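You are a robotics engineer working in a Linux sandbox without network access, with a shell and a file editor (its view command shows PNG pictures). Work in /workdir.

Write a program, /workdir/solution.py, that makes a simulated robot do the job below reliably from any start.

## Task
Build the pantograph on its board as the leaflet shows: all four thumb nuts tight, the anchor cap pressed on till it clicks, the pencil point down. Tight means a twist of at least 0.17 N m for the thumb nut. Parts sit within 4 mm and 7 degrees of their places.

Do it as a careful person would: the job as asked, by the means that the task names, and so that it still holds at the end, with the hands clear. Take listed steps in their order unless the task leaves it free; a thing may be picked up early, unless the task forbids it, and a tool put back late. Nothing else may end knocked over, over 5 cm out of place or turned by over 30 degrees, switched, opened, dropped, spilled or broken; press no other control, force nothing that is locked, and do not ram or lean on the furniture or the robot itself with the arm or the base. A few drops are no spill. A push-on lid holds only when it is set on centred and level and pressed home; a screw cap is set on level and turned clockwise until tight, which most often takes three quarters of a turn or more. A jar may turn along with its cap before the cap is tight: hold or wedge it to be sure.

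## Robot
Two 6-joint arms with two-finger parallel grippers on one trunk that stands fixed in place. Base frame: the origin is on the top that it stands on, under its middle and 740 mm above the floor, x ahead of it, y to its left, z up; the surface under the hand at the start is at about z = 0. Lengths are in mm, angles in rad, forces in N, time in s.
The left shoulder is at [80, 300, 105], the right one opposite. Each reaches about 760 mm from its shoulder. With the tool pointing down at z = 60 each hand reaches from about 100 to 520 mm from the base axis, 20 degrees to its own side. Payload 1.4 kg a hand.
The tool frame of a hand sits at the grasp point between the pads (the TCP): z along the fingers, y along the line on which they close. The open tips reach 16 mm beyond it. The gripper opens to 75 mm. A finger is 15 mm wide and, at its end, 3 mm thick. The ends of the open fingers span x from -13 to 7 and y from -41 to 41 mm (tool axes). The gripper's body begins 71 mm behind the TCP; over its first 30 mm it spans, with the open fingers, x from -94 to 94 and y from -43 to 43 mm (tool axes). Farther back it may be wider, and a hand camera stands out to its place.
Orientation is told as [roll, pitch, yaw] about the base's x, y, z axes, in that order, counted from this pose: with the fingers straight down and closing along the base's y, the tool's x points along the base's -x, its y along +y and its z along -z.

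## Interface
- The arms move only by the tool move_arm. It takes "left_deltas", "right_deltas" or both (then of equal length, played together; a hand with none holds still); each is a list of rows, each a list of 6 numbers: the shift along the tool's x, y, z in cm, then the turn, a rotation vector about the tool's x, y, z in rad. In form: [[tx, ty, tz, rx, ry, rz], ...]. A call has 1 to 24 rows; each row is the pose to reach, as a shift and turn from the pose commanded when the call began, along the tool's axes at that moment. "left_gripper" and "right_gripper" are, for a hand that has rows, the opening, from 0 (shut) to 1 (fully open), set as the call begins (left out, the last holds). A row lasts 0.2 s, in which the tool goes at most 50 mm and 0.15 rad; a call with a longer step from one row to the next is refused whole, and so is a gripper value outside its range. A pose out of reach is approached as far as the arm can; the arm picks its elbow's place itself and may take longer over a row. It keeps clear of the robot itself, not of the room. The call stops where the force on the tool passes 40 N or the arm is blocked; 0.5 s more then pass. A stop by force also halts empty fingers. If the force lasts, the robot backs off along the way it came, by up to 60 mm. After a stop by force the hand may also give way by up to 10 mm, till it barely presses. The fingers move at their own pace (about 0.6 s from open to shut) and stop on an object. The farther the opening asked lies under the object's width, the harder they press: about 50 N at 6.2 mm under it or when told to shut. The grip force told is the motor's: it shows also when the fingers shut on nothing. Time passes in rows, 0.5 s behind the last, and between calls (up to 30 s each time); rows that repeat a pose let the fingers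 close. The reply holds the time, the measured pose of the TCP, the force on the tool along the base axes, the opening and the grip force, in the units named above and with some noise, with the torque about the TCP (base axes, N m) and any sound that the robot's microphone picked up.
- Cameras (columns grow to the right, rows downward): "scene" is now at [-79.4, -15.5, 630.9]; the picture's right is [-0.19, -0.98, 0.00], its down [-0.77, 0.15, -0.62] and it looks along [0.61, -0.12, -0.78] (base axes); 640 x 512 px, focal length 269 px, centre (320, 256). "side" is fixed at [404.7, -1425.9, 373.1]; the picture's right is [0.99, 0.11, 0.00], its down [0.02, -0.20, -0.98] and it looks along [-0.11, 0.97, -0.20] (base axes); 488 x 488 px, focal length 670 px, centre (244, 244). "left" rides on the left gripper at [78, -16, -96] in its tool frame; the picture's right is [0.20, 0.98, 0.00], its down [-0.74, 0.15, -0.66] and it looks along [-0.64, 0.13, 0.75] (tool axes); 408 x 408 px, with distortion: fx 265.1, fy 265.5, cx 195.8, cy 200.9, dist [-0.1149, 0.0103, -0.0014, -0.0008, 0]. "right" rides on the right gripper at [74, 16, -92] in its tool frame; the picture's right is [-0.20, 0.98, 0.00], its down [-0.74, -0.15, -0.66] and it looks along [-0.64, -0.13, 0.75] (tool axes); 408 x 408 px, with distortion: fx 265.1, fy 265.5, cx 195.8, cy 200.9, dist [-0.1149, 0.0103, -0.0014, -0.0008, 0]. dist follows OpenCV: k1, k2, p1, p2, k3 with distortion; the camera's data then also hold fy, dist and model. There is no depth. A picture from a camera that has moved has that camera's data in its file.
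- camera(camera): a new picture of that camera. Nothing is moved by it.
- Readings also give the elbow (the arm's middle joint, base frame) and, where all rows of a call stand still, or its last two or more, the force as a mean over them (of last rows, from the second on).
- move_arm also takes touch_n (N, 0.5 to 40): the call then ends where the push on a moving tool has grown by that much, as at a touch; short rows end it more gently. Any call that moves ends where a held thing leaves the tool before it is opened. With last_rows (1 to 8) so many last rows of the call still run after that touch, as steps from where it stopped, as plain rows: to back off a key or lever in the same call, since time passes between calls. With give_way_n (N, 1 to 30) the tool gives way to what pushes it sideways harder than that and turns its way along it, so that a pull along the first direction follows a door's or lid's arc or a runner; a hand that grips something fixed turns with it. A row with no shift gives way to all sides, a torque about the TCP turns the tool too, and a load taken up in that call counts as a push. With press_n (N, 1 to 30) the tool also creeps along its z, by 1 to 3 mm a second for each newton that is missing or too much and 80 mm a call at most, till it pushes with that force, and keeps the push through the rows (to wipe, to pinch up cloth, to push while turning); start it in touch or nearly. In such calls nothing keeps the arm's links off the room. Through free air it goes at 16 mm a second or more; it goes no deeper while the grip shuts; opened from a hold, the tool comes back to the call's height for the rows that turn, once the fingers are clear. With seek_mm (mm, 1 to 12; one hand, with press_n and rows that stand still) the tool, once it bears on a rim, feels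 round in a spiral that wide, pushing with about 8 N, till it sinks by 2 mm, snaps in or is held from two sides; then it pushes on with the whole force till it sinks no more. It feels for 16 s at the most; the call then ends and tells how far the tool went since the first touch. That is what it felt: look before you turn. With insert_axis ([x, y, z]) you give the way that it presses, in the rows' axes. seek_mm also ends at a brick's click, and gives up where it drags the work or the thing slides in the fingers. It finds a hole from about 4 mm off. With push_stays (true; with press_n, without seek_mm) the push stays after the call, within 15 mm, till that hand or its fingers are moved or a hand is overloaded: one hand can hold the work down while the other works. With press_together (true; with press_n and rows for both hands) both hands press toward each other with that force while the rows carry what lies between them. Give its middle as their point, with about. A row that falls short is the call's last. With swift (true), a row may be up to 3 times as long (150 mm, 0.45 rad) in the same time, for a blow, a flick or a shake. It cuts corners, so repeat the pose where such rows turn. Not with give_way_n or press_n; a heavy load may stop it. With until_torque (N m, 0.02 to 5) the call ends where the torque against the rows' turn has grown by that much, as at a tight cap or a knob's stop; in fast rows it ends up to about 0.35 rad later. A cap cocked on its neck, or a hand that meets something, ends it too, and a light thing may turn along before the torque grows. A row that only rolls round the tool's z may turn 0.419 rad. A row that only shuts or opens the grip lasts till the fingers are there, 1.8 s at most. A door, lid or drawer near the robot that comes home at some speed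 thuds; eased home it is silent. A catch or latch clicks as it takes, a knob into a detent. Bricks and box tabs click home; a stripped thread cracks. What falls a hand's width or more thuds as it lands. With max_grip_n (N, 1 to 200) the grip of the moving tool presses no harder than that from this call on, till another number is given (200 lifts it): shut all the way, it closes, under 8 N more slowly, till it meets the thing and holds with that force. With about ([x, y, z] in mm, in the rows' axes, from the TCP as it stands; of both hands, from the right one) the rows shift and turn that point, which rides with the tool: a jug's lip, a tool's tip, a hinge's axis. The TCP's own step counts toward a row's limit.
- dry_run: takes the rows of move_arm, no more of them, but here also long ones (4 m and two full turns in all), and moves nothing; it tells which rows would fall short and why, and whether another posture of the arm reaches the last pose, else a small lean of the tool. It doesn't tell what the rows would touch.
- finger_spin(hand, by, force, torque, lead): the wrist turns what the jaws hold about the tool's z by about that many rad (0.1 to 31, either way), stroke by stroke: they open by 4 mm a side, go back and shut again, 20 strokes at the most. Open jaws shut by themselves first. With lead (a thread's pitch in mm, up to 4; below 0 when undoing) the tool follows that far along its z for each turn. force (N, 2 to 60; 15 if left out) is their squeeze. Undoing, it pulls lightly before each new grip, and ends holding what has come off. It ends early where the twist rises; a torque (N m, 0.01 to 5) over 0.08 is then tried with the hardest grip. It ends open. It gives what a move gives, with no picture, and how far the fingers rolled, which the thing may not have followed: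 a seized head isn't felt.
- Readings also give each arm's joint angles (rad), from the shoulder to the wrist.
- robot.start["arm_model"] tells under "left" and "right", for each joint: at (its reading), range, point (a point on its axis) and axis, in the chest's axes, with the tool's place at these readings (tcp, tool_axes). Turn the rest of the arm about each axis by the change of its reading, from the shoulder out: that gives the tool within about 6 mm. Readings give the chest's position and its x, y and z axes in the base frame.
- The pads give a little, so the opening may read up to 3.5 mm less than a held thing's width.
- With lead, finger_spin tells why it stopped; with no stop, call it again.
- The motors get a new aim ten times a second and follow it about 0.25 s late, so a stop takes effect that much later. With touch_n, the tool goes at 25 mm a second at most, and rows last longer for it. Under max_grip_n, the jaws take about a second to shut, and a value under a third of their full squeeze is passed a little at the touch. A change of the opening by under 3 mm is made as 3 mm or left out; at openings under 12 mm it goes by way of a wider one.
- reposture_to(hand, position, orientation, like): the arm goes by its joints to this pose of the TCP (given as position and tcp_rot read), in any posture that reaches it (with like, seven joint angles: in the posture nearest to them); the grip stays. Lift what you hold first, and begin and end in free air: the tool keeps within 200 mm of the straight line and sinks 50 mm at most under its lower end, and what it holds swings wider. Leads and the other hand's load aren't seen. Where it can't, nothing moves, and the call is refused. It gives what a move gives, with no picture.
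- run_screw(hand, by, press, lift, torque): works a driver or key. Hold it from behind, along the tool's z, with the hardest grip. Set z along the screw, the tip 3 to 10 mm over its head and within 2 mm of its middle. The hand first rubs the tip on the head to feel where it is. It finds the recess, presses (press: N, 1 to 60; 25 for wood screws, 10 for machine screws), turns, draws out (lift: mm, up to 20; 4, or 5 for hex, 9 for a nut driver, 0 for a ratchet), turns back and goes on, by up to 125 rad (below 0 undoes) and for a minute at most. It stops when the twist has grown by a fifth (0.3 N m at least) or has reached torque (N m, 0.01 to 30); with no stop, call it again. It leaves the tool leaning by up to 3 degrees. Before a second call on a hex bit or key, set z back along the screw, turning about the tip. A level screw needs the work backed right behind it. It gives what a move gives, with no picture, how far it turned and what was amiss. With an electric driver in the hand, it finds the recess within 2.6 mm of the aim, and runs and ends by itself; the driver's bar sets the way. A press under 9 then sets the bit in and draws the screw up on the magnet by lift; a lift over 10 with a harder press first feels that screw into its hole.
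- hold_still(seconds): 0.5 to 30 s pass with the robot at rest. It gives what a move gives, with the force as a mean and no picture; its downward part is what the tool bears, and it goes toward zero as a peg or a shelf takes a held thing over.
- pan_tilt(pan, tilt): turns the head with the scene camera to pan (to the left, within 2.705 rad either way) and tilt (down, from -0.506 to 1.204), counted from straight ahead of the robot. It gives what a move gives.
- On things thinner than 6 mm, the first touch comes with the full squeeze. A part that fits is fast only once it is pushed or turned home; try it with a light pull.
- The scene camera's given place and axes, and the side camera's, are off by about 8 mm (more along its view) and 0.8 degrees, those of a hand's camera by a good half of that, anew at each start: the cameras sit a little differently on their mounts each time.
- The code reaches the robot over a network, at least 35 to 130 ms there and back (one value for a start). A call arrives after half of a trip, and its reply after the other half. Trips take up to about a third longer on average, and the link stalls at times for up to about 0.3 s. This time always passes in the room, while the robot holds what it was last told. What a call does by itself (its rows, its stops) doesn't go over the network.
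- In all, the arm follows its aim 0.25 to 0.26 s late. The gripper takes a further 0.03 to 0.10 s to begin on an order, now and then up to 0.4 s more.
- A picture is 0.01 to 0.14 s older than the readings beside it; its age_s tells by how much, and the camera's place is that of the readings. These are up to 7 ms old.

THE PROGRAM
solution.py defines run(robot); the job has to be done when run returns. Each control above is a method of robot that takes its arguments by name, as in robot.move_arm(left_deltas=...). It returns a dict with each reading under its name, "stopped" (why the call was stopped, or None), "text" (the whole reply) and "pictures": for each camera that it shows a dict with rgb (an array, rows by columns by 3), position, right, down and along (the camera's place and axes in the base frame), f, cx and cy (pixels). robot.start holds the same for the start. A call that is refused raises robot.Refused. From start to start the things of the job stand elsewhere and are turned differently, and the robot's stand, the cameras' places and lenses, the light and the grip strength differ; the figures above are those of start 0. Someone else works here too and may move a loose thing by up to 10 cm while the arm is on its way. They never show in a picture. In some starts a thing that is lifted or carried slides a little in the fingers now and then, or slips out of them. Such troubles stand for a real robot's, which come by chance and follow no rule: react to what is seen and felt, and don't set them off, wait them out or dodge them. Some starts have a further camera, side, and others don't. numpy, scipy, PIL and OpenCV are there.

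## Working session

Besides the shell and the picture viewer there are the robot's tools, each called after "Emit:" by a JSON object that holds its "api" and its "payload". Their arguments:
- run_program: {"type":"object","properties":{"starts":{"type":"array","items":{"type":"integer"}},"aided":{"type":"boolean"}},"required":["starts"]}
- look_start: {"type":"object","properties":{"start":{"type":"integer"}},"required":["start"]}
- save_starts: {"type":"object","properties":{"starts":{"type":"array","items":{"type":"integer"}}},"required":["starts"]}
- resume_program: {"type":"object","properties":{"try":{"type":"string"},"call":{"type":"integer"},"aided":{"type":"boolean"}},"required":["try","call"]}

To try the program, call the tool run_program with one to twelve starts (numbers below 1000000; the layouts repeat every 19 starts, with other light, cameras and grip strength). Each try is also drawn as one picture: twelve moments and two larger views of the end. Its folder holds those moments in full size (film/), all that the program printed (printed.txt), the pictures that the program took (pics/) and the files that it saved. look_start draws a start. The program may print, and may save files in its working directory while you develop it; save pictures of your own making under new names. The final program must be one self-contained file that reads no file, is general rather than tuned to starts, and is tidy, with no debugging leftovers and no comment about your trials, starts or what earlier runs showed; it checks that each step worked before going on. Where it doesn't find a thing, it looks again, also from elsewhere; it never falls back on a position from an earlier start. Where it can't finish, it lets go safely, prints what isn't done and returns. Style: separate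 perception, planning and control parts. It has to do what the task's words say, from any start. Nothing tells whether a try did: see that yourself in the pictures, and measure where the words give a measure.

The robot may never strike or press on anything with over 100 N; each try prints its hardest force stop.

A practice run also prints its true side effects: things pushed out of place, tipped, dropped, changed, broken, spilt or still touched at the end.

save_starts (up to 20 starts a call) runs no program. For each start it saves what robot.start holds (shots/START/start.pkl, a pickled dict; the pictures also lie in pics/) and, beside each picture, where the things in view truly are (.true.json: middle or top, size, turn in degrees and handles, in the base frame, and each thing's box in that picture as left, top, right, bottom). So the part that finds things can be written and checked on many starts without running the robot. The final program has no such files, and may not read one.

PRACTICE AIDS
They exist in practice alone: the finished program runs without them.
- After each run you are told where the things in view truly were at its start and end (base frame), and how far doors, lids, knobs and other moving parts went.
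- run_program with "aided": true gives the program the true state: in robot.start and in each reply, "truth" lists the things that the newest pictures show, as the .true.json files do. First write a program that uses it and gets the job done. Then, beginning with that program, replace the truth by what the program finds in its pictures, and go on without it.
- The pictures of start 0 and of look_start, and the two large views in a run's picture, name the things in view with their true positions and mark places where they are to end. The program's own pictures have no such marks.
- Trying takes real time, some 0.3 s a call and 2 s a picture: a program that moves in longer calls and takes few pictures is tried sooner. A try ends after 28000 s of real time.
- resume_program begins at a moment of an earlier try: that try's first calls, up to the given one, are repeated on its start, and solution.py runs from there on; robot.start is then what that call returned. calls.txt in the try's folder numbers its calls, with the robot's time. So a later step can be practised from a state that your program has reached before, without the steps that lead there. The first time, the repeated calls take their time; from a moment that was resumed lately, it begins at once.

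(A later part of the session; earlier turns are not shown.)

```bash
cd /workdir && cat src/g_planning.py
```

```text
# ======================================================================================================
# Planning: keeping clear
# ======================================================================================================

OPEN_WIDTH, TIP = 75.0, 16.0
PLAY_TO_GRIP, PUSHING_WIDTH = 14.0, 12.0
WORK_MARGIN = 0.04
STEEPEST = 58 * DEG
HOUSING_SKIN = skin_of(housing_solids(), 12)
HOUSING_EDGES = np.vstack([solid.edges[:, 0] for solid in housing_solids()])
FINGER_SKIN = np.vstack([skin_of([solid], step) for solid, step in zip(finger_solids(1), (4, 6, 10))])
FINGER_SKIN[FINGER_SKIN[:, 2] > 0, 2] *= TIP / FINGER[0, 0, 2]


def gripper_points(*widths):
    return np.vstack([(FINGER_SKIN + Y * width / 2) * [1, side, 1] for width in widths for side in (1, -1)] + [HOUSING_SKIN])


def clear_of_robot(tools, slack=0.0):
    """For each pose, whether the gripper's housing and the wrist keep away from the mast and the arms' feet."""
    housing, wrist = (np.einsum('nij,kj->nki', tools[:, :3, :3], points) + tools[:, None, :3, 3]
                      for points in (HOUSING_EDGES, [LINKS[5]]))
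    posts = [((-10, 0), 72, 128)] + [(arm_base(hand), 90, 153) for hand in HANDS]
    return np.all([np.minimum(apart(housing, post).min(1) - near, apart(wrist, post)[:, 0] - far) > -slack
                   for post, near, far in posts], 0)


def strain(hand, tools, headroom=0.0):
    """How awkward it is for the arm to work at poses and up to headroom over them; infinite where it cannot."""
    low, high = (hand.model.joints_roughly(shift(0, 0, up) @ tools) for up in (0, headroom))
    margin, tilt = np.minimum(joint_margin(low), joint_margin(high)), np.arccos(np.clip(-tools[:, 2, 2], -1, 1))
    cost = (0.1 / np.clip(margin, WORK_MARGIN, 0.3) + 0.15 * low[:, 5] ** 2 + 4 * np.maximum(low[:, 1] - 0.8, 0)
            + 2.5 * tilt + 15 * np.maximum(tilt - 32 * DEG, 0))
    return np.where((margin > WORK_MARGIN) & (tilt < STEEPEST) & clear_of_robot(tools), cost, np.inf)


def route(hand, goal, width, lowest):
    """Joint readings for a way to the goal: straight up, across at the lowest clear height, straight down. Near the
    mast or the arm's foot the way across may have to bulge outward."""
    terrain, start = Terrain(hand.world), hand.tool
    points = gripper_points(hand.width, width)
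    if hand.held:
        points = np.vstack([points, carry(hand.held.pose, hand.held.kind.skin)])
    best = -np.inf, None
    for radius, height in itertools.product((0, 230), np.arange(max(min(start[2, 3], goal[2, 3]), lowest), 230, 12)):
        ends = [shift(0, 0, max(height - pose[2, 3], 0)) @ pose for pose in (start, goal)]
        try:
            up, down = hand.line(ends[0]), hand.line(ends[1], goal)[::-1] + hand.line(goal, goal)
            across = [hand.nearest(outward(hand, pose, radius)) for pose in ends] + down[:1]
        except Setback:
            continue
        tools = np.array([hand.model.tool(joints) for a, b in zip(up[-1:] + across, across)
                          for joints in np.linspace(a, b, int(np.abs(b - a).max() / 0.025) + 2)])
        gap = min(terrain.gap(tools, points, 18).min(), 18 if clear_of_robot(tools, 8).all() else 5)
        if gap >= min(18, 8 + 0.15 * np.linalg.norm(place_of(goal) - place_of(start)) + 20 * np.abs(up[-1] - down[0]).max()):
            return up, across, down
        best = max(best, (gap, (up, across, down)), key=lambda pair: pair[0])
    if best[0] < 4:
        raise Setback(f'no clear way for the {hand.name} hand')
    return best[1]


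def outward(hand, pose, radius):
    """The pose, moved out to this distance from the mast and from the arm's foot if it is nearer."""
    for post in (-60 * X, arm_base(hand.name)):
        ray = (place_of(pose) - post) * [1, 1, 0]
        pose = shift(*unit(ray) * max(radius - np.linalg.norm(ray), 0)) @ pose
    return pose


def leaning_out(hand, place, lean):
    """The turn that points a tool at a place away from the arm's foot, which lets it reach farther."""
    return turn(unit(np.cross(place - arm_base(hand.name), Z)) * lean)


def viewpoints(bench, place, distance, hands):
    """A hand, and two poses of its tool from which its camera sees a place from different sides. They are not the same
    each time."""
    terrain, yaws, best = Terrain(bench.world), np.arange(24) * 15 * DEG, (np.inf, None, None)
    for hand in hands:
        ways = [(lean * DEG, farther) for lean in (0, 10, 20, 32, 44, -14, -28) for farther in (0, 25, 50)]
        tools = np.array([shift(*place) @ leaning_out(hand, place, lean) @ turn(Z * yaw) @ DOWN
                          @ shift(25, 0, -distance - farther) for yaw in yaws for lean, farther in ways])
        clear = terrain.gap(shift(0, 0, -8) @ tools, gripper_points(OPEN_WIDTH), 18) >= 18
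        costs = np.where(clear, strain(hand, tools), np.inf).reshape(len(yaws), -1) + [farther / 40 for _, farther in ways]
        tools, costs = tools.reshape(len(yaws), -1, 4, 4)[range(len(yaws)), costs.argmin(1)], costs.min(1)
        costs += 0.6 * RANDOM.random(len(yaws))
        pairs = costs + costs[:, None] + 6 * np.maximum(90 * DEG - np.abs(wrap(yaws - yaws[:, None])), 0) + hand.parked
        if pairs.min() < best[0]:
            pair = tools[list(np.unravel_index(pairs.argmin(), pairs.shape))]
            best = pairs.min(), hand, sorted(pair, key=lambda tool: abs(hand.model.joints_roughly(tool)[5] - hand.joints[5]))
    if best[1] is None:
        raise Setback('a place cannot be looked at')
    return best[1:]


# ======================================================================================================
# Planning: which hand takes a part, with which grip, and where it sets the part down in between
# ======================================================================================================

RELAY = 5.0
PRESSING_REACH = 350.0
PUSH_LENGTHS = np.arange(0, 161, 10)
BAD_REACHES = (100, 165, 199, 214, 380, 700), (25, 3, 3, 0, 0, 64)
STOPS = [(x, y) for x in (115, 145) for y in (-90, -30, 30, 90)]


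@functools.lru_cache(None)
def grips_of(kind):
    """The tool's poses in the part's axes with which it can be held, and what speaks against each."""
    grips = []
    if kind.is_bar:
        for (rank, x), depth, half, lean in itertools.product(enumerate(kind.zone), (6.0, 2.5), (0, np.pi)[:3 - kind.turns],
                                                              np.arange(-30, 31, 10) * DEG):
            back = shift(0, 0, (depth - 7 * abs(np.sin(lean))) / np.cos(lean) - TIP)
            grips.append((shift(x, 0, BAR_THICKNESS / 2) @ turn(Z * half) @ turn(Y * lean) @ DOWN @ back,
                          0.3 * rank + 0.4 * (6 - depth)))
    else:
        low, high = kind.zone
        lying = carry(kind.lying(turn(Y * 90 * DEG)), kind.middle)[2]
        for lean in np.arange(-174, 181, 6) * DEG if high else np.arange(-90, 91, 6) * DEG:
            sin, cos = abs(np.sin(lean)), np.cos(lean)
            height = low + 6.5 * sin if cos > -0.01 else high - 6.5 * sin
            beyond = min(5 * sin, lying - 1.6 - 6.5 * abs(cos)) if sin > 0.7 else 4 * sin
            azimuths = (0, 15, 30, 45) if kind.turns and sin < 0.51 else (0, 30) if kind.turns else (0,)
            for azimuth, aside in itertools.product(azimuths, (0, 4.5, -4) if high and sin > 0.4 else (0,)):
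                grips.append((turn(Z * azimuth * DEG) @ shift(-np.sign(lean) * beyond, 0, height) @ turn(Y * lean) @ DOWN
                              @ shift(aside, 0, -TIP), 0.7 * abs(aside)))
    return [np.array(column) for column in zip(*grips)]


def stances(hands, terrain, kind, grips, poses, headroom):
    """What it costs each hand to hold the part with each grip in each pose."""
    tools, points = poses[None] @ grips[:, None], gripper_points(kind.width + PLAY_TO_GRIP)
    costs = np.full((len(hands), *tools.shape[:2]), np.inf)
    fair = (-tools[..., 2, 2] > np.cos(STEEPEST)) & (np.abs(tools[..., 2, 1]) < (0.3 if kind.is_bar or kind.turns else 0.14))
    costs[:, fair] = [strain(hand, tools[fair], headroom) for hand in hands]
    fair = np.isfinite(costs).any(0)
    if fair.any():
        touching, raised = terrain.gap(tools[fair], points, 1.5), terrain.gap(shift(0, 0, 7) @ tools[fair], points, 9)
        costs[:, fair] += np.where(touching > -0.5, 5 * np.maximum(1.2 - touching, 0) + 0.35 * (9 - raised), np.inf)
    return costs


def stops_for(terrain, kind):
    """Free places between the arms for the part. For each, the poses that it may be let go in, their cost, and the
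    poses in which it then lies."""
    if kind.is_bar:
        ways = [turn(Z * yaw * DEG) for yaw in range(0, 360 // kind.turns, 15)]
    else:
        ways = [turn(Z * yaw * DEG) @ turn(Y * 90 * DEG) for yaw in range(0, 360, 45)] + [np.eye(4)] * (0 in kind.rests)
    slants = (0,) if kind.is_bar or 0 not in kind.rests else (0, 9, -9, 18, -18)
    for way in ways:
        poses = np.array([kind.lying(way @ equal @ turn(Y * slant * DEG)) for slant in slants for equal in kind.equals])
        costs = np.repeat([0.4 * (slant / 9) ** 2 for slant in slants], len(kind.equals))
        free = [shift(*stop) for stop in STOPS if terrain.gap(shift(*stop, 19) @ poses[:1], kind.skin, 18)[0] >= 18]
        for place in free if kind.is_bar else [free[k] for k in RANDOM.permutation(len(free))[:3]]:
            yield place @ poses, costs, place @ poses[:len(kind.equals)]


def sweeps(costs):
    """For a round part's stances, through how many of its equal poses the hand can go on clockwise from each."""
    able = np.isfinite(costs)
    return np.cumprod([np.roll(able, step, -1) for step in range(able.shape[-1])], 0).sum(0) - 1


class Transfer:
    """A hand takes a part, seen in the pose source, with a grip and sets it down in the pose target."""

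    def __init__(self, hand, grip, source, target, final):
        self.hand, self.grip, self.source, self.target, self.final = hand, grip, source, target, final


def plan_transfer(bench, part, seat, noise):
    """The first of the transfers that bring the part to its seat most easily, or None if it cannot be taken as it
    lies; noise gives other ones a chance."""
    kind, hands, terrain = part.kind, bench.hands, Terrain(bench.world, [part])
    grips, against = grips_of(kind)
    sources, seats = bench.pose(part) @ kind.equals, seat.pose(bench) @ kind.equals
    taking = stances(hands, terrain, kind, grips, sources, lift_for(part) - 8) + against[:, None]
    taking += noise * RANDOM.random(taking.shape[:2])[..., None] + noise * RANDOM.random(taking.shape)
    if not np.isfinite(taking).any():
        return None
    seating = stances(hands, terrain, kind, grips, seats, seat.entry + 7)
    seating += 8 * np.maximum(np.arccos(np.clip(-grips[:, 2, 2], -1, 1)) - 15 * DEG, 0)[:, None]
    if part.name == 'thumb nut':
        seating += np.where(sweeps(seating) >= 4, 14 / np.maximum(sweeps(seating), 1), np.inf)
    if part.name == 'anchor cap':
        levers = np.array([apart(place_of(seats[0]), arm_base(hand.name)) for hand in hands])
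        seating += 0.1 * np.maximum(levers - PRESSING_REACH, 0)[:, None, None]
    endings = [(seating, seats)]
    if (taking.min(-1) + seating.min(-1)).min() > RELAY + 3:
        stops = [(stances(hands, terrain, kind, grips, poses, 12) + costs + RELAY, poses,
                  stances(hands, terrain, kind, grips, lying, 12).min(-1) + against)
                 for poses, costs, lying in stops_for(terrain, kind)]
        for _ in range(3):
            onward = np.min([costs.min(-1) for costs, _ in endings], 0)
            endings[1:] = [(costs + (again + onward).min(), poses) for costs, poses, again in stops]
    costs, poses = min(endings, key=lambda ending: (taking.min(-1) + ending[0].min(-1)).min())
    total = taking.min(-1) + costs.min(-1)
    if not np.isfinite(total.min()):
        return None
    hand, grip = np.unravel_index(total.argmin(), total.shape)
    say('PLAN', part.name, 'cost %.1f take %.1f' % (total.min(), taking[hand, grip].min()), 'direct %.1f' % (taking.min(-1) + seating.min(-1)).min(), hands[hand].name, 'final' if poses is seats else 'relay', 'grip', place_of(grips[grip]), 'lean %.0f' % (np.arctan2(-grips[grip][0, 2], -grips[grip][2, 2]) / DEG), 'q', *[hands[hand].model.joints_roughly(p @ grips[grip]) for p in (sources[taking[hand, grip].argmin()], poses[costs[hand, grip].argmin()])])  # DEV
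    return Transfer(hands[hand], grips[grip], sources[taking[hand, grip].argmin()], poses[costs[hand, grip].argmin()],
                    poses is seats)


def leeway(bench, part, tool, width):
    """A small shift that keeps the fingers off what stands close by a part, while they go down round it."""
    points, shifts = carry(tool, gripper_points(width)), ring(5, 0, 8)
    hits = (Terrain(bench.world, [part]).under(points + shifts[:, None]) > points[:, 2] + 3).sum(1)
    return shift(*-hits @ shifts / (2 * max(hits.sum(), 1)))


def hardship(bench, part):
    """Of equal parts, those that are lost or lie close to an arm's foot are left for last."""
    return -min(*(apart(bench.middle(part), arm_base(hand)) for hand in HANDS), 170) if part.known else 0


def lift_for(part):
    return TUBE_TOP + 5 if part.name == 'pencil' else 20.0


def plan_stop(bench, hand, anyhow):
    """Where to set down what the hand holds, or None. With anyhow, it need not stay as it is set down."""
    kind, terrain = hand.held.kind, Terrain(bench.world)
    ways = [(poses, costs) for poses, costs, _ in stops_for(terrain, kind)]
    if anyhow:
        attitude = shift(*-place_of(bench.pose(hand.held))) @ bench.pose(hand.held)
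        ways += [(np.array([shift(*stop) @ kind.lying(turn(Z * yaw * DEG) @ attitude) for yaw in range(0, 360, 30)]), 50)
                 for stop in STOPS]
    stops = [(stances([hand], terrain, kind, inverse(hand.held.pose)[None], poses, 12)[0, 0] + costs, poses)
             for poses, costs in ways]
    costs, poses = min(stops, key=lambda stop: stop[0].min(), default=(np.array([np.inf]), None))
    return poses[costs.argmin()] if np.isfinite(costs.min()) else None


def plan_pinch(bench, part, noise):
    """For a small part that no proper grip fits where it lies: a hand, its opening, its tool's pose for any pinch that
    can lift the part out, and the movement that takes both to a free place. None if there is no such pinch."""
    terrain, middle, best = Terrain(bench.world, [part]), bench.middle(part), (np.inf, None)
    skin = carry(bench.pose(part), part.kind.skin)
    moves = np.array([shift(*stop, -max(skin[:, 2].min(), 0)) @ turn(Z * yaw * DEG) @ shift(*-middle[:2])
                      for stop in STOPS for yaw in range(0, 360, 30)])
    crowded = 18 - terrain.gap(shift(0, 0, 19) @ moves, skin, 18)
    ways = np.array(list(itertools.product(np.arange(-24, 49, 6) * DEG, np.arange(36) * 10 * DEG, (0, 3, -3))))
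    for hand in bench.hands:
        tools = np.array([shift(*middle) @ leaning_out(hand, middle, lean) @ turn(Z * yaw) @ DOWN @ shift(aside, 0, 3 - TIP)
                          for lean, yaw, aside in ways])
        slant, skew = np.abs(tools[:, 2, 1]), np.arccos(np.clip(tools[:, :3, 1] @ bench.pose(part)[:3, 2], -1, 1))
        costs = strain(hand, tools, 12) + 6 * slant + 2 * np.abs(np.sin(2 * skew)) + 0.4 * np.abs(ways[:, 2])
        for tool, cost in zip(tools[slant < 0.3], costs[slant < 0.3] + noise * RANDOM.random(np.sum(slant < 0.3))):
            width = 2 * np.abs(carry(inverse(tool), skin)[:, 1]).max() + 11
            if cost < best[0] and width < 50:
                touching, raised = terrain.gap(np.array([tool, shift(0, 0, 7) @ tool]), gripper_points(width), 9)
                leaving = strain(hand, moves @ tool, 25) + crowded
                cost += 0.35 * (9 - raised) + 0.3 * leaving.min() if touching > 0.5 else np.inf
                best = min(best, (cost, (hand, width, tool, moves[leaving.argmin()])), key=lambda plan: plan[0])
    if best[1]: say('PINCH', part.name, 'cost %.1f' % best[0], best[1][0].name, 'width %.0f' % best[1][1], 'from', middle, 'axis', bench.pose(part)[:3, 2], 'y', best[1][2][:3, 1], 'z', best[1][2][:3, 2], 'to', carry(best[1][3], middle))  # DEV
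    return best[1]


def push_ways(bench, terrain, firm, part, tried):
    """For each heading, the shifts of a part along it, and how bad a place each of them leaves it in. Places that
    have been tried count as bad ones. firm is the terrain without the things that may be shoved along."""
    middle, skin = bench.middle(part), carry(bench.pose(part), part.kind.skin)
    around = np.vstack([ring(18, 0), ring(30, 0)])
    for yaw in yaw_of(bench.board_near(middle).pose) + np.arange(24) * 15 * DEG:
        ways = np.outer(PUSH_LENGTHS, turn(Z * yaw)[:3, 0])
        ends = middle + ways
        sunk = np.mean([ground.under(skin + ways[:, None]) > skin[:, 2] + 2.5 for ground in (terrain, firm)], 2)
        shoving, blocked = np.cumsum(sunk > sunk[:, :1] + 0.04, 1) > 0
        free = ~blocked & (ends[:, 0] > 100) & (abs(ends[:, 1]) < max(abs(middle[1]) + 20, 400))
        reach = np.min([apart(ends, arm_base(hand)) for hand in HANDS], 0)
        crowded = np.mean(terrain.under(ends[:, None] + around) > skin[:, 2].min() + 4, 1)
        costs = (PUSH_LENGTHS / 60 + 8 * crowded + 4 * shoving + np.interp(reach, *BAD_REACHES)
                 + sum(np.interp(apart(ends, place), (0, 50), (5, 0)) for place in tried))
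        yield yaw, ways, np.where(np.cumprod(free) & (PUSH_LENGTHS >= 30), costs, np.inf)


def plan_push(bench, part, tried, noise):
    """For a part that cannot be taken where it lies: a hand, its opening, its tool's pose behind the part, and the way
    along which it shoves the part to a freer place. The part lies against the edges of the half-open fingers, or else
    against the shut ones; they pass just over the table, or else topple it by its top."""
    light = [other for other in bench.loose() if other.name in ('thumb nut', 'anchor cap') and other.parent is None]
    terrain, firm, middle = Terrain(bench.world, [part]), Terrain(bench.world, [part] + light), bench.middle(part)
    skin, plans = carry(bench.pose(part), part.kind.skin) - middle * [1, 1, 0], []
    pushers = [(np.pi, PUSHING_WIDTH, 0), (np.pi / 2, 0, 1.5), (-np.pi / 2, 0, 1.5), (np.pi, 0, 3)]
    low, top = max(skin[:, 2].min(), 0), skin[:, 2].max()
    heights = ([(low - 2, 0), (low + 3.5, 3)] if part.kind.is_bar else
               [(low + 6, 0)] + [(top - down, np.where(PUSH_LENGTHS > 40, np.inf, 9 - down)) for down in (4, 2)])
    for (yaw, ways, outcome), hand in itertools.product(push_ways(bench, terrain, firm, part, tried), bench.hands):
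        heading = turn(Z * yaw)
        for (spin, width, against), lean, (height, risk) in itertools.product(pushers, np.arange(-36, 25, 12) * DEG, heights):
            attitude = leaning_out(hand, middle, lean) @ turn(Z * (yaw + spin)) @ DOWN @ shift(0, 0, -TIP)
            overhang = max(-attitude[:3, 2] @ heading[:3, 0], 0) / -attitude[2, 2]
            behind = (skin @ heading[:3, 0] - overhang * np.maximum(skin[:, 2] - height, 0)).min() - 11
            across = skin[skin[:, 2] > height] @ heading[:3, 1]
            for aside in (0, 3, -3, 6, -6):
                if min(across.max() - aside, aside - across.min()) > width / 2 + 1:
                    start = shift(*middle[:2], height) @ shift(*carry(heading, (behind, aside, 0))) @ attitude
                    costs = outcome + against + risk + 0.3 * abs(aside) + noise * RANDOM.random()
                    plans.append((hand, width, start, ways, costs))
    best = (np.inf,)
    for hand, width, start, ways, costs in sorted(plans, key=lambda plan: plan[-1].min()):
        if costs.min() >= best[0]:
            break
        tools = start + np.pad(ways[..., None], ((0, 0), (0, 1), (3, 0)))
        effort = np.maximum.accumulate(strain(hand, tools, 10))
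        if (effort + costs).min() < best[0]:
            points = gripper_points(width)
            gaps = np.minimum.accumulate(np.minimum(terrain.gap(tools[:1], points, 4.5), firm.gap(tools, points, 4.5)))
            costs = np.where(gaps > 1, costs + effort + 0.5 * (4.5 - gaps), np.inf)
            best = min(best, (costs.min(), hand, width, start, ways[costs.argmin()]), key=lambda plan: plan[0])
    if not np.isfinite(best[0]):
        raise Setback(f'the {part.name} can be neither taken nor moved')
    say('PUSH', part.name, 'cost %.1f' % best[0], best[1].name, 'width', best[2], 'from', middle, 'tip', carry(best[3], Z * TIP) - middle * [1, 1, 0], 'z', best[3][:3, 2], 'by', best[4])  # DEV
    return best[1:]


def sweep_of(bench, hand):
    """How far the hand can turn the round part that it holds, clockwise from where it is."""
    part = hand.held
    poses = np.array([about(bench.middle(part), equal) @ bench.pose(part) for equal in part.kind.equals])
    costs = stances([hand], Terrain(bench.world), part.kind, inverse(part.pose)[None], shift(0, 0, 2) @ poses, 0)
    costs[..., 0] = 0
    return max(sweeps(costs)[0, 0, 0], 1) * 2 * np.pi / len(poses)


def plan_stroke(bench, nut, pose):
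    """The hand that can turn the nut best, its tool's pose at the start of a stroke, and the stroke's angle."""
    kind = nut.kind
    grips = np.array([shift(0, 0, 2.5) @ grip for grip, against in zip(*grips_of(kind))
                      if -grip[2, 2] > np.cos(32 * DEG) and not against])
    costs = stances(bench.hands, Terrain(bench.world, [nut]), kind, grips, pose @ kind.equals, 5)
    lengths = np.minimum(sweeps(costs), 13)
    parked = np.array([hand.parked for hand in bench.hands])[:, None, None]
    costs = np.where(lengths >= 2, 30 / np.maximum(lengths, 1) + costs.min(-1, keepdims=True) + 0.1 * costs + 0.5 * parked, np.inf)
    if not np.isfinite(costs.min()):
        raise Setback('no hand can turn a nut')
    hand, grip, start = np.unravel_index(costs.argmin(), costs.shape)
    return bench.hands[hand], pose @ kind.equals[start] @ grips[grip], lengths[hand, grip, start] * 2 * np.pi / len(kind.equals)
```

```bash
cd /workdir && cat src/h_control.py
```

```text
# ======================================================================================================
# Control: soft joints with friction
# ======================================================================================================

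ROW_TIME, MOST_ROWS, ROW_SHIFT, ROW_TURN = 0.2, 24, 48.0, 0.145
FAST, STEADY, SLOW = 190.0, 60.0, 25.0
JOINT_LAG = np.array([0.06, 0.05, 0.05, 0.14, 0.14, 0.14])
STIFFNESS = np.array([80.0, 80.0, 80.0, 10.0, 10.0, 10.0])
PULSE_GAIN = np.array([0.2, 0.6, 0.47, 0.35, 0.37, 0.36])
THREAD_LEAD = 1.25


def friction_band(joints):
    """How far the command has to lead each joint, upward and downward, to make it move."""
    out = 2.64 * np.sin(joints[1]) - 0.8
    return np.array([7, 18 + 4.5 * out, 15, 17, 15, 14]) * MRAD, -np.array([7, 24 + 7 * out, 21, 17, 15, 14]) * MRAD


def pulse_for(joints, change):
    """How far one row has to swing out to leave each joint moved by a few mrad."""
    out = 2.64 * np.sin(joints[1]) - 0.8
    up, down = np.array([10, 28.5 + 8.6 * out, 23, 12, 20, 17]), -np.array([10, 37 + 10 * out, 27, 24, 27, 24])
    return np.where(np.abs(change) < 0.3 * MRAD, 0, np.where(change > 0, up, down) * MRAD + change / PULSE_GAIN)


def eased(angle, step):
    """The angle row by row, as much of it as one call can take, with gentle ends."""
    count = min(int(angle / step) + 1, MOST_ROWS - 2)
    return np.cumsum(np.r_[0.5, np.ones(count - 1), 0.5]) * min(step, angle / count)


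class Hand:
    """One arm. Poses given to it are true ones. aim is what the motors were last told; a stop changes that for both
    arms, and it is then not known."""

    def __init__(self, robot, world, name):
        self.robot, self.world, self.name = robot, world, name
        start = robot.start
        self.model = world.add_arm(name, joints_for(name, read_pose(start, name)))
        mount = inverse(read_pose(start, name)) @ camera_pose(start['pictures'][name])
        self.camera = world.add('camera', [], self.model, mount, spread(3.7, 3.7, 4, 0.005, 0.005, 0.005))
        self.fingers = [world.add('finger', finger_solids(side), self.model, np.eye(4)) for side in (1, -1)]
        self.palm = world.add('palm', palm_solids(), self.model, np.eye(4))
        self.aim, self.held, self.other, self.parked, self.finger_looks = None, None, None, False, 0
        self.stiction, self.clicked = np.zeros((2, 6)), False
        self.note(start)

    @property
    def joints(self):
        return self.model.joints

    @property
    def tool(self):
        return self.model.tool()

    def note(self, reply):
        self.reply, self.width = reply, reply[self.name + '_gripper_width']
        self.squeeze = reply[self.name + '_grasp_force']
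        self.listen(reply)
        self.world.arm_moved(self.name, joints_for(self.name, read_pose(reply, self.name)))
        for finger, side in zip(self.fingers, (1, -1)):
            finger.pose = shift(0, side * self.width / 2, 0)

    def listen(self, reply):
        self.clicked |= any(sound in reply.get('text', '').partition('heard')[2] for sound in ('snap', 'click'))
        if 'heard' in reply.get('text', ''): say('HEARD', reply['text'].partition('heard')[2][:60])  # DEV

    def call(self, control, **arguments):
        try:
            self.note(control(**arguments))
        except self.robot.Refused as refusal:
            self.aim = self.other.aim = None
            raise Setback(f'a move of the {self.name} arm was refused: {refusal}')

    def synchronise(self):
        """Tells the motors the pose that they read, so that the command is known again."""
        self.aim = self.joints.clip(JOINT_LOW + 0.01, JOINT_HIGH - 0.01)
        pose = forward(self.name, self.aim)[0]
        angles = Rotation.from_matrix((pose @ DOWN)[:3, :3]).as_euler('xyz')
        self.call(self.robot.reposture_to, hand=self.name, position=place_of(pose).tolist(), orientation=angles.tolist())

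    def send(self, aims, width=None, **options):
        """Plays joint commands, one a row; a step too long for a row takes several. True if a stop that was asked
        for has ended it."""
        if self.aim is None:
            self.synchronise()
        rows, last = [], self.aim
        for aim in np.clip(aims, JOINT_LOW + 0.004, JOINT_HIGH - 0.004):
            step = twist_of(inverse(forward(self.name, last)[0]) @ forward(self.name, aim)[0])
            count = int(max(np.linalg.norm(step[:3]) / ROW_SHIFT, np.linalg.norm(step[3:]) / ROW_TURN)) + 1
            rows += list(np.linspace(last, aim, count + (count > 1) + 1)[1:])
            last = aim
        if width is not None:
            options[self.name + '_gripper'] = float(np.clip(width / OPEN_WIDTH, 0, 1))
        for chunk in np.array_split(rows, -(-len(rows) // MOST_ROWS)):
            back = inverse(forward(self.name, self.aim)[0])
            deltas = [(twist_of(back @ forward(self.name, aim)[0]) * [0.1, 0.1, 0.1, 1, 1, 1]).tolist() for aim in chunk]
            before = self.joints.copy(), self.aim  # DEV
            self.call(self.robot.move_arm, **{self.name + '_deltas': deltas}, **options)
            self.aim = chunk[-1]
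            log_move(self, before, chunk)  # DEV
            if 'as far as the arm can' in self.reply['text']: say('SHORT', [line for line in self.reply['text'].splitlines() if 'as far as' in line], chunk[-1])  # DEV
            stop = self.reply['stopped']
            if stop or 'as far as the arm can' in self.reply['text']:
                self.aim = self.other.aim = None
                if not stop:
                    raise OutOfReach(f'the {self.name} arm has fallen short')
                if 'until_torque' in options and 'torque' in stop:
                    return True
                raise Setback(f'the {self.name} arm was stopped: {stop}')
        return False

    def leading(self, path):
        """The commands under which the joints follow a path in spite of their friction and lag."""
        path = np.array(path)
        steps = np.diff(np.vstack([self.joints, path]), axis=0)
        way = np.clip(np.cumsum(steps, 0) - np.cumsum(np.vstack([np.zeros((3, 6)), steps]), 0)[:-3], -1, 1)
        way = np.where(np.abs(path - self.joints).max(0) < 1.5 * MRAD, 0, np.clip(way / MRAD, -1, 1))
        up, down = np.array([friction_band(joints) for joints in path]).transpose(1, 0, 2)
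        aims = path + np.where(way > 0, up, -down) * way
        aims[:-1] += JOINT_LAG / ROW_TIME * steps[1:]
        return list(aims)

    def follow(self, path, width=None):
        """Runs through joint readings, one a row, and rests at the last with no strain on the joints."""
        aims = self.leading(path)
        self.send(aims + [aims[-1], path[-1]], width)

    def pace(self, waypoints, speed, start=None):
        """Joint readings row by row along straight lines in joint space, easing in and out."""
        points = np.array([self.joints if start is None else start] + list(waypoints))
        poses = [forward(self.name, joints)[0] for joints in points]
        costs = [max(np.linalg.norm(twist[:3]), 330 * np.linalg.norm(twist[3:]), 300 * np.abs(b - a).max(), 1e-6)
                 for twist, a, b in zip([twist_of(inverse(p) @ q) for p, q in zip(poses, poses[1:])], points, points[1:])]
        marks = np.r_[0, np.cumsum(costs)]
        count = int(marks[-1] / (speed * ROW_TIME)) + 1
        steps = np.r_[0.5, np.ones(count - 1), 0.5, 0.2] if speed > SLOW else np.ones(count)
        at = np.cumsum(steps) / steps.sum() * marks[-1]
        return np.array([np.interp(at, marks, column) for column in points.T]).T

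    def line(self, goal, start=None):
        """Joint readings along the tool's straight way to a pose; it leans outward where it must."""
        start = self.tool if start is None else start
        twist = twist_of(inverse(start) @ goal)
        count = int(max(np.linalg.norm(twist[:3]) / 12, np.linalg.norm(twist[3:]) / 0.1)) + 1
        return [self.nearest(start @ pose_of(twist * k / count)) for k in range(1, count + 1)]

    def nearest(self, tool):
        """Joint readings for the tool's place, with the least outward lean that brings it within reach."""
        for lean in np.arange(50) * DEG:
            joints = self.model.joints_to_read(about(place_of(tool), leaning_out(self, place_of(tool), lean)) @ tool)
            if joint_margin(joints) >= 0.02:
                return joints
        raise Setback(f'the {self.name} hand cannot reach')

    def glide(self, goal, speed=SLOW, width=None):
        self.follow(self.pace(self.line(goal), speed), width)

    def error_at(self, goal, point, joints=None):
        """The twist from the tool to the goal at a point that rides with it, and how the joints change it."""
        joints = self.joints if joints is None else joints
        tool = self.model.tool(joints)
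        here = carry(tool, point)
        error = np.r_[carry(goal, point) - here, twist_of(goal @ inverse(tool))[3:]]
        return error, adjoint(shift(*-here)) @ forward(self.name, self.model.true_joints(joints))[1]

    def jog(self, change):
        """Moves the joints a little; small changes are made by a pulse whose size is learnt as it goes."""
        here = self.joints
        with contextlib.suppress(OutOfReach):
            if np.abs(change).max() > 16 * MRAD:
                return self.follow([here + change / 2, here + change])
            ways, pulse = ((change < 0).astype(int), range(6)), pulse_for(here, change)
            self.send([here, here + pulse + np.sign(pulse) * self.stiction[ways], here])
            short = np.sign(pulse) * (change - (self.joints - here)) / PULSE_GAIN
            self.stiction[ways] = (self.stiction[ways] + 0.5 * short.clip(-0.008, 0.008)).clip(-0.01, 0.025)

    def correct(self, error, rates, tolerance):
        """One jog toward less error, with the wrist alone where that is enough; False if none is needed."""
        if np.all(np.abs(error) < tolerance):
            return False
        room = np.array([np.minimum(JOINT_LOW + 0.025 - self.joints, 0), np.maximum(JOINT_HIGH - 0.025 - self.joints, 0)])
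        effects, wanted = np.vstack([rates / tolerance[:, None], np.eye(6) / 0.07]), np.r_[error / tolerance, np.zeros(6)]
        for chosen in ([3], [4], [5], [3, 4], [3, 4, 5], [1, 3, 4, 5], [0, 3, 4, 5], [0, 1, 3, 4, 5], [0, 1, 2, 3, 4, 5]):
            change = np.zeros(6)
            change[chosen] = lsq_linear(effects[:, chosen], wanted, room[:, chosen], 'bvls').x
            if np.all(np.abs(error - rates @ change) < 0.7 * tolerance):
                break
        self.jog(change)
        return True

    def trim(self, goal, point, tolerance, tries=6):
        for _ in range(tries):
            if not self.correct(*self.error_at(goal, point), tolerance):
                return

    def sunk(self, depth, point):
        """The joint readings after the shoulder alone has lowered a point of the tool by this much."""
        joints, goal = self.joints.copy(), carry(self.tool, point)[2] - depth
        for _ in range(3):
            x, y, z = carry(self.model.tool(joints), point) - arm_base(self.name)
            joints[1] += (z + arm_base(self.name)[2] - goal) / (np.hypot(x, y) - LINKS[0][0])
        return joints

    def sink(self, depth, point, push=0.0, speed=12.0):
        """Lowers a point of the tool by the shoulder alone, while friction holds the other joints. If it is held up
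        at the end of its way, it bears down with about push newtons."""
        count = int(abs(depth) / (speed * ROW_TIME)) + 1
        lever = np.linalg.norm((carry(self.tool, point) - arm_base(self.name))[:2]) / 1000
        goal = self.sunk(depth, point) + np.eye(6)[1] * push * lever / STIFFNESS[1]
        aims = self.leading(np.linspace(self.joints, goal, count + 1)[1:])
        self.send(aims + aims[-1:])

    def rock(self, point, angle):
        """Goes on bearing down after a sink, while it turns round the point by an angle and its wrist shakes to and fro."""
        centre, rows = carry(self.tool, point), np.arange(1, 19)
        path = np.array([self.model.joints_to_read(about(centre, turn(Z * angle * row / len(rows))) @ self.tool) for row in rows])
        path = path[np.maximum(np.cumprod(joint_margin(path) >= 0.01).cumsum() - 1, 0)]
        aims = np.array(self.leading(path))
        aims[:, 1] = path[:, 1] + self.aim[1] - self.joints[1]
        aims[:, 3:5] += 0.045 * np.sin(rows * np.pi / 3)[:, None] * np.c_[np.cos(rows * 0.17), np.sin(rows * 0.17)]
        self.send([*aims, aims[-1]])

    def press(self, point, forces):
        """Bears down at a point of the tool with each force in turn till something snaps in; tells whether it has."""
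        start, rates, last = self.joints, self.error_at(self.tool, point)[1][2] / 1000, 0.0
        for force in forces:
            if self.clicked:
                break
            aims = [start - rates * share / STIFFNESS for share in np.linspace(last, force, 3)[1:]]
            try:
                self.send(aims + aims[-1:] * 2)
            except Setback:
                break
            last = force
            say('press', force, self.reply[self.name + '_contact_force'], self.reply['text'].partition('heard')[2])  # DEV
        self.send(list(np.linspace(self.joints if self.aim is None else self.aim, self.joints, 4)[1:]))
        return self.clicked

    def screw(self, centre, angle, step):
        """Joint readings that take the tool clockwise round an upright thread, easing in, as far as the arm can go."""
        path = []
        for turned in eased(angle, step):
            screwed = shift(0, 0, -turned * THREAD_LEAD / (2 * np.pi)) @ about(centre, turn(-Z * turned))
            joints = self.model.joints_to_read(screwed @ self.tool)
            if joint_margin(joints) < 0.02:
                break
            path.append(joints)
        return np.array(path).reshape(-1, 6)

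    def relax(self, width=None, rows=1):
        self.send([self.joints] * rows, width)

    def set_width(self, width):
        self.send([self.joints if self.aim is None else self.aim] * 2, width)

    def shut(self):
        """The second call gives the squeeze time to build up."""
        for _ in range(2):
            self.set_width(0)

    def back_off(self):
        self.glide(self.tool @ shift(0, 0, -30), STEADY)


def camera_pose(picture):
    left, _, right = np.linalg.svd(np.array([picture['right'], picture['down'], picture['along']], float).T)
    pose = shift(*picture['position'])
    pose[:3, :3] = left @ right
    return pose
```

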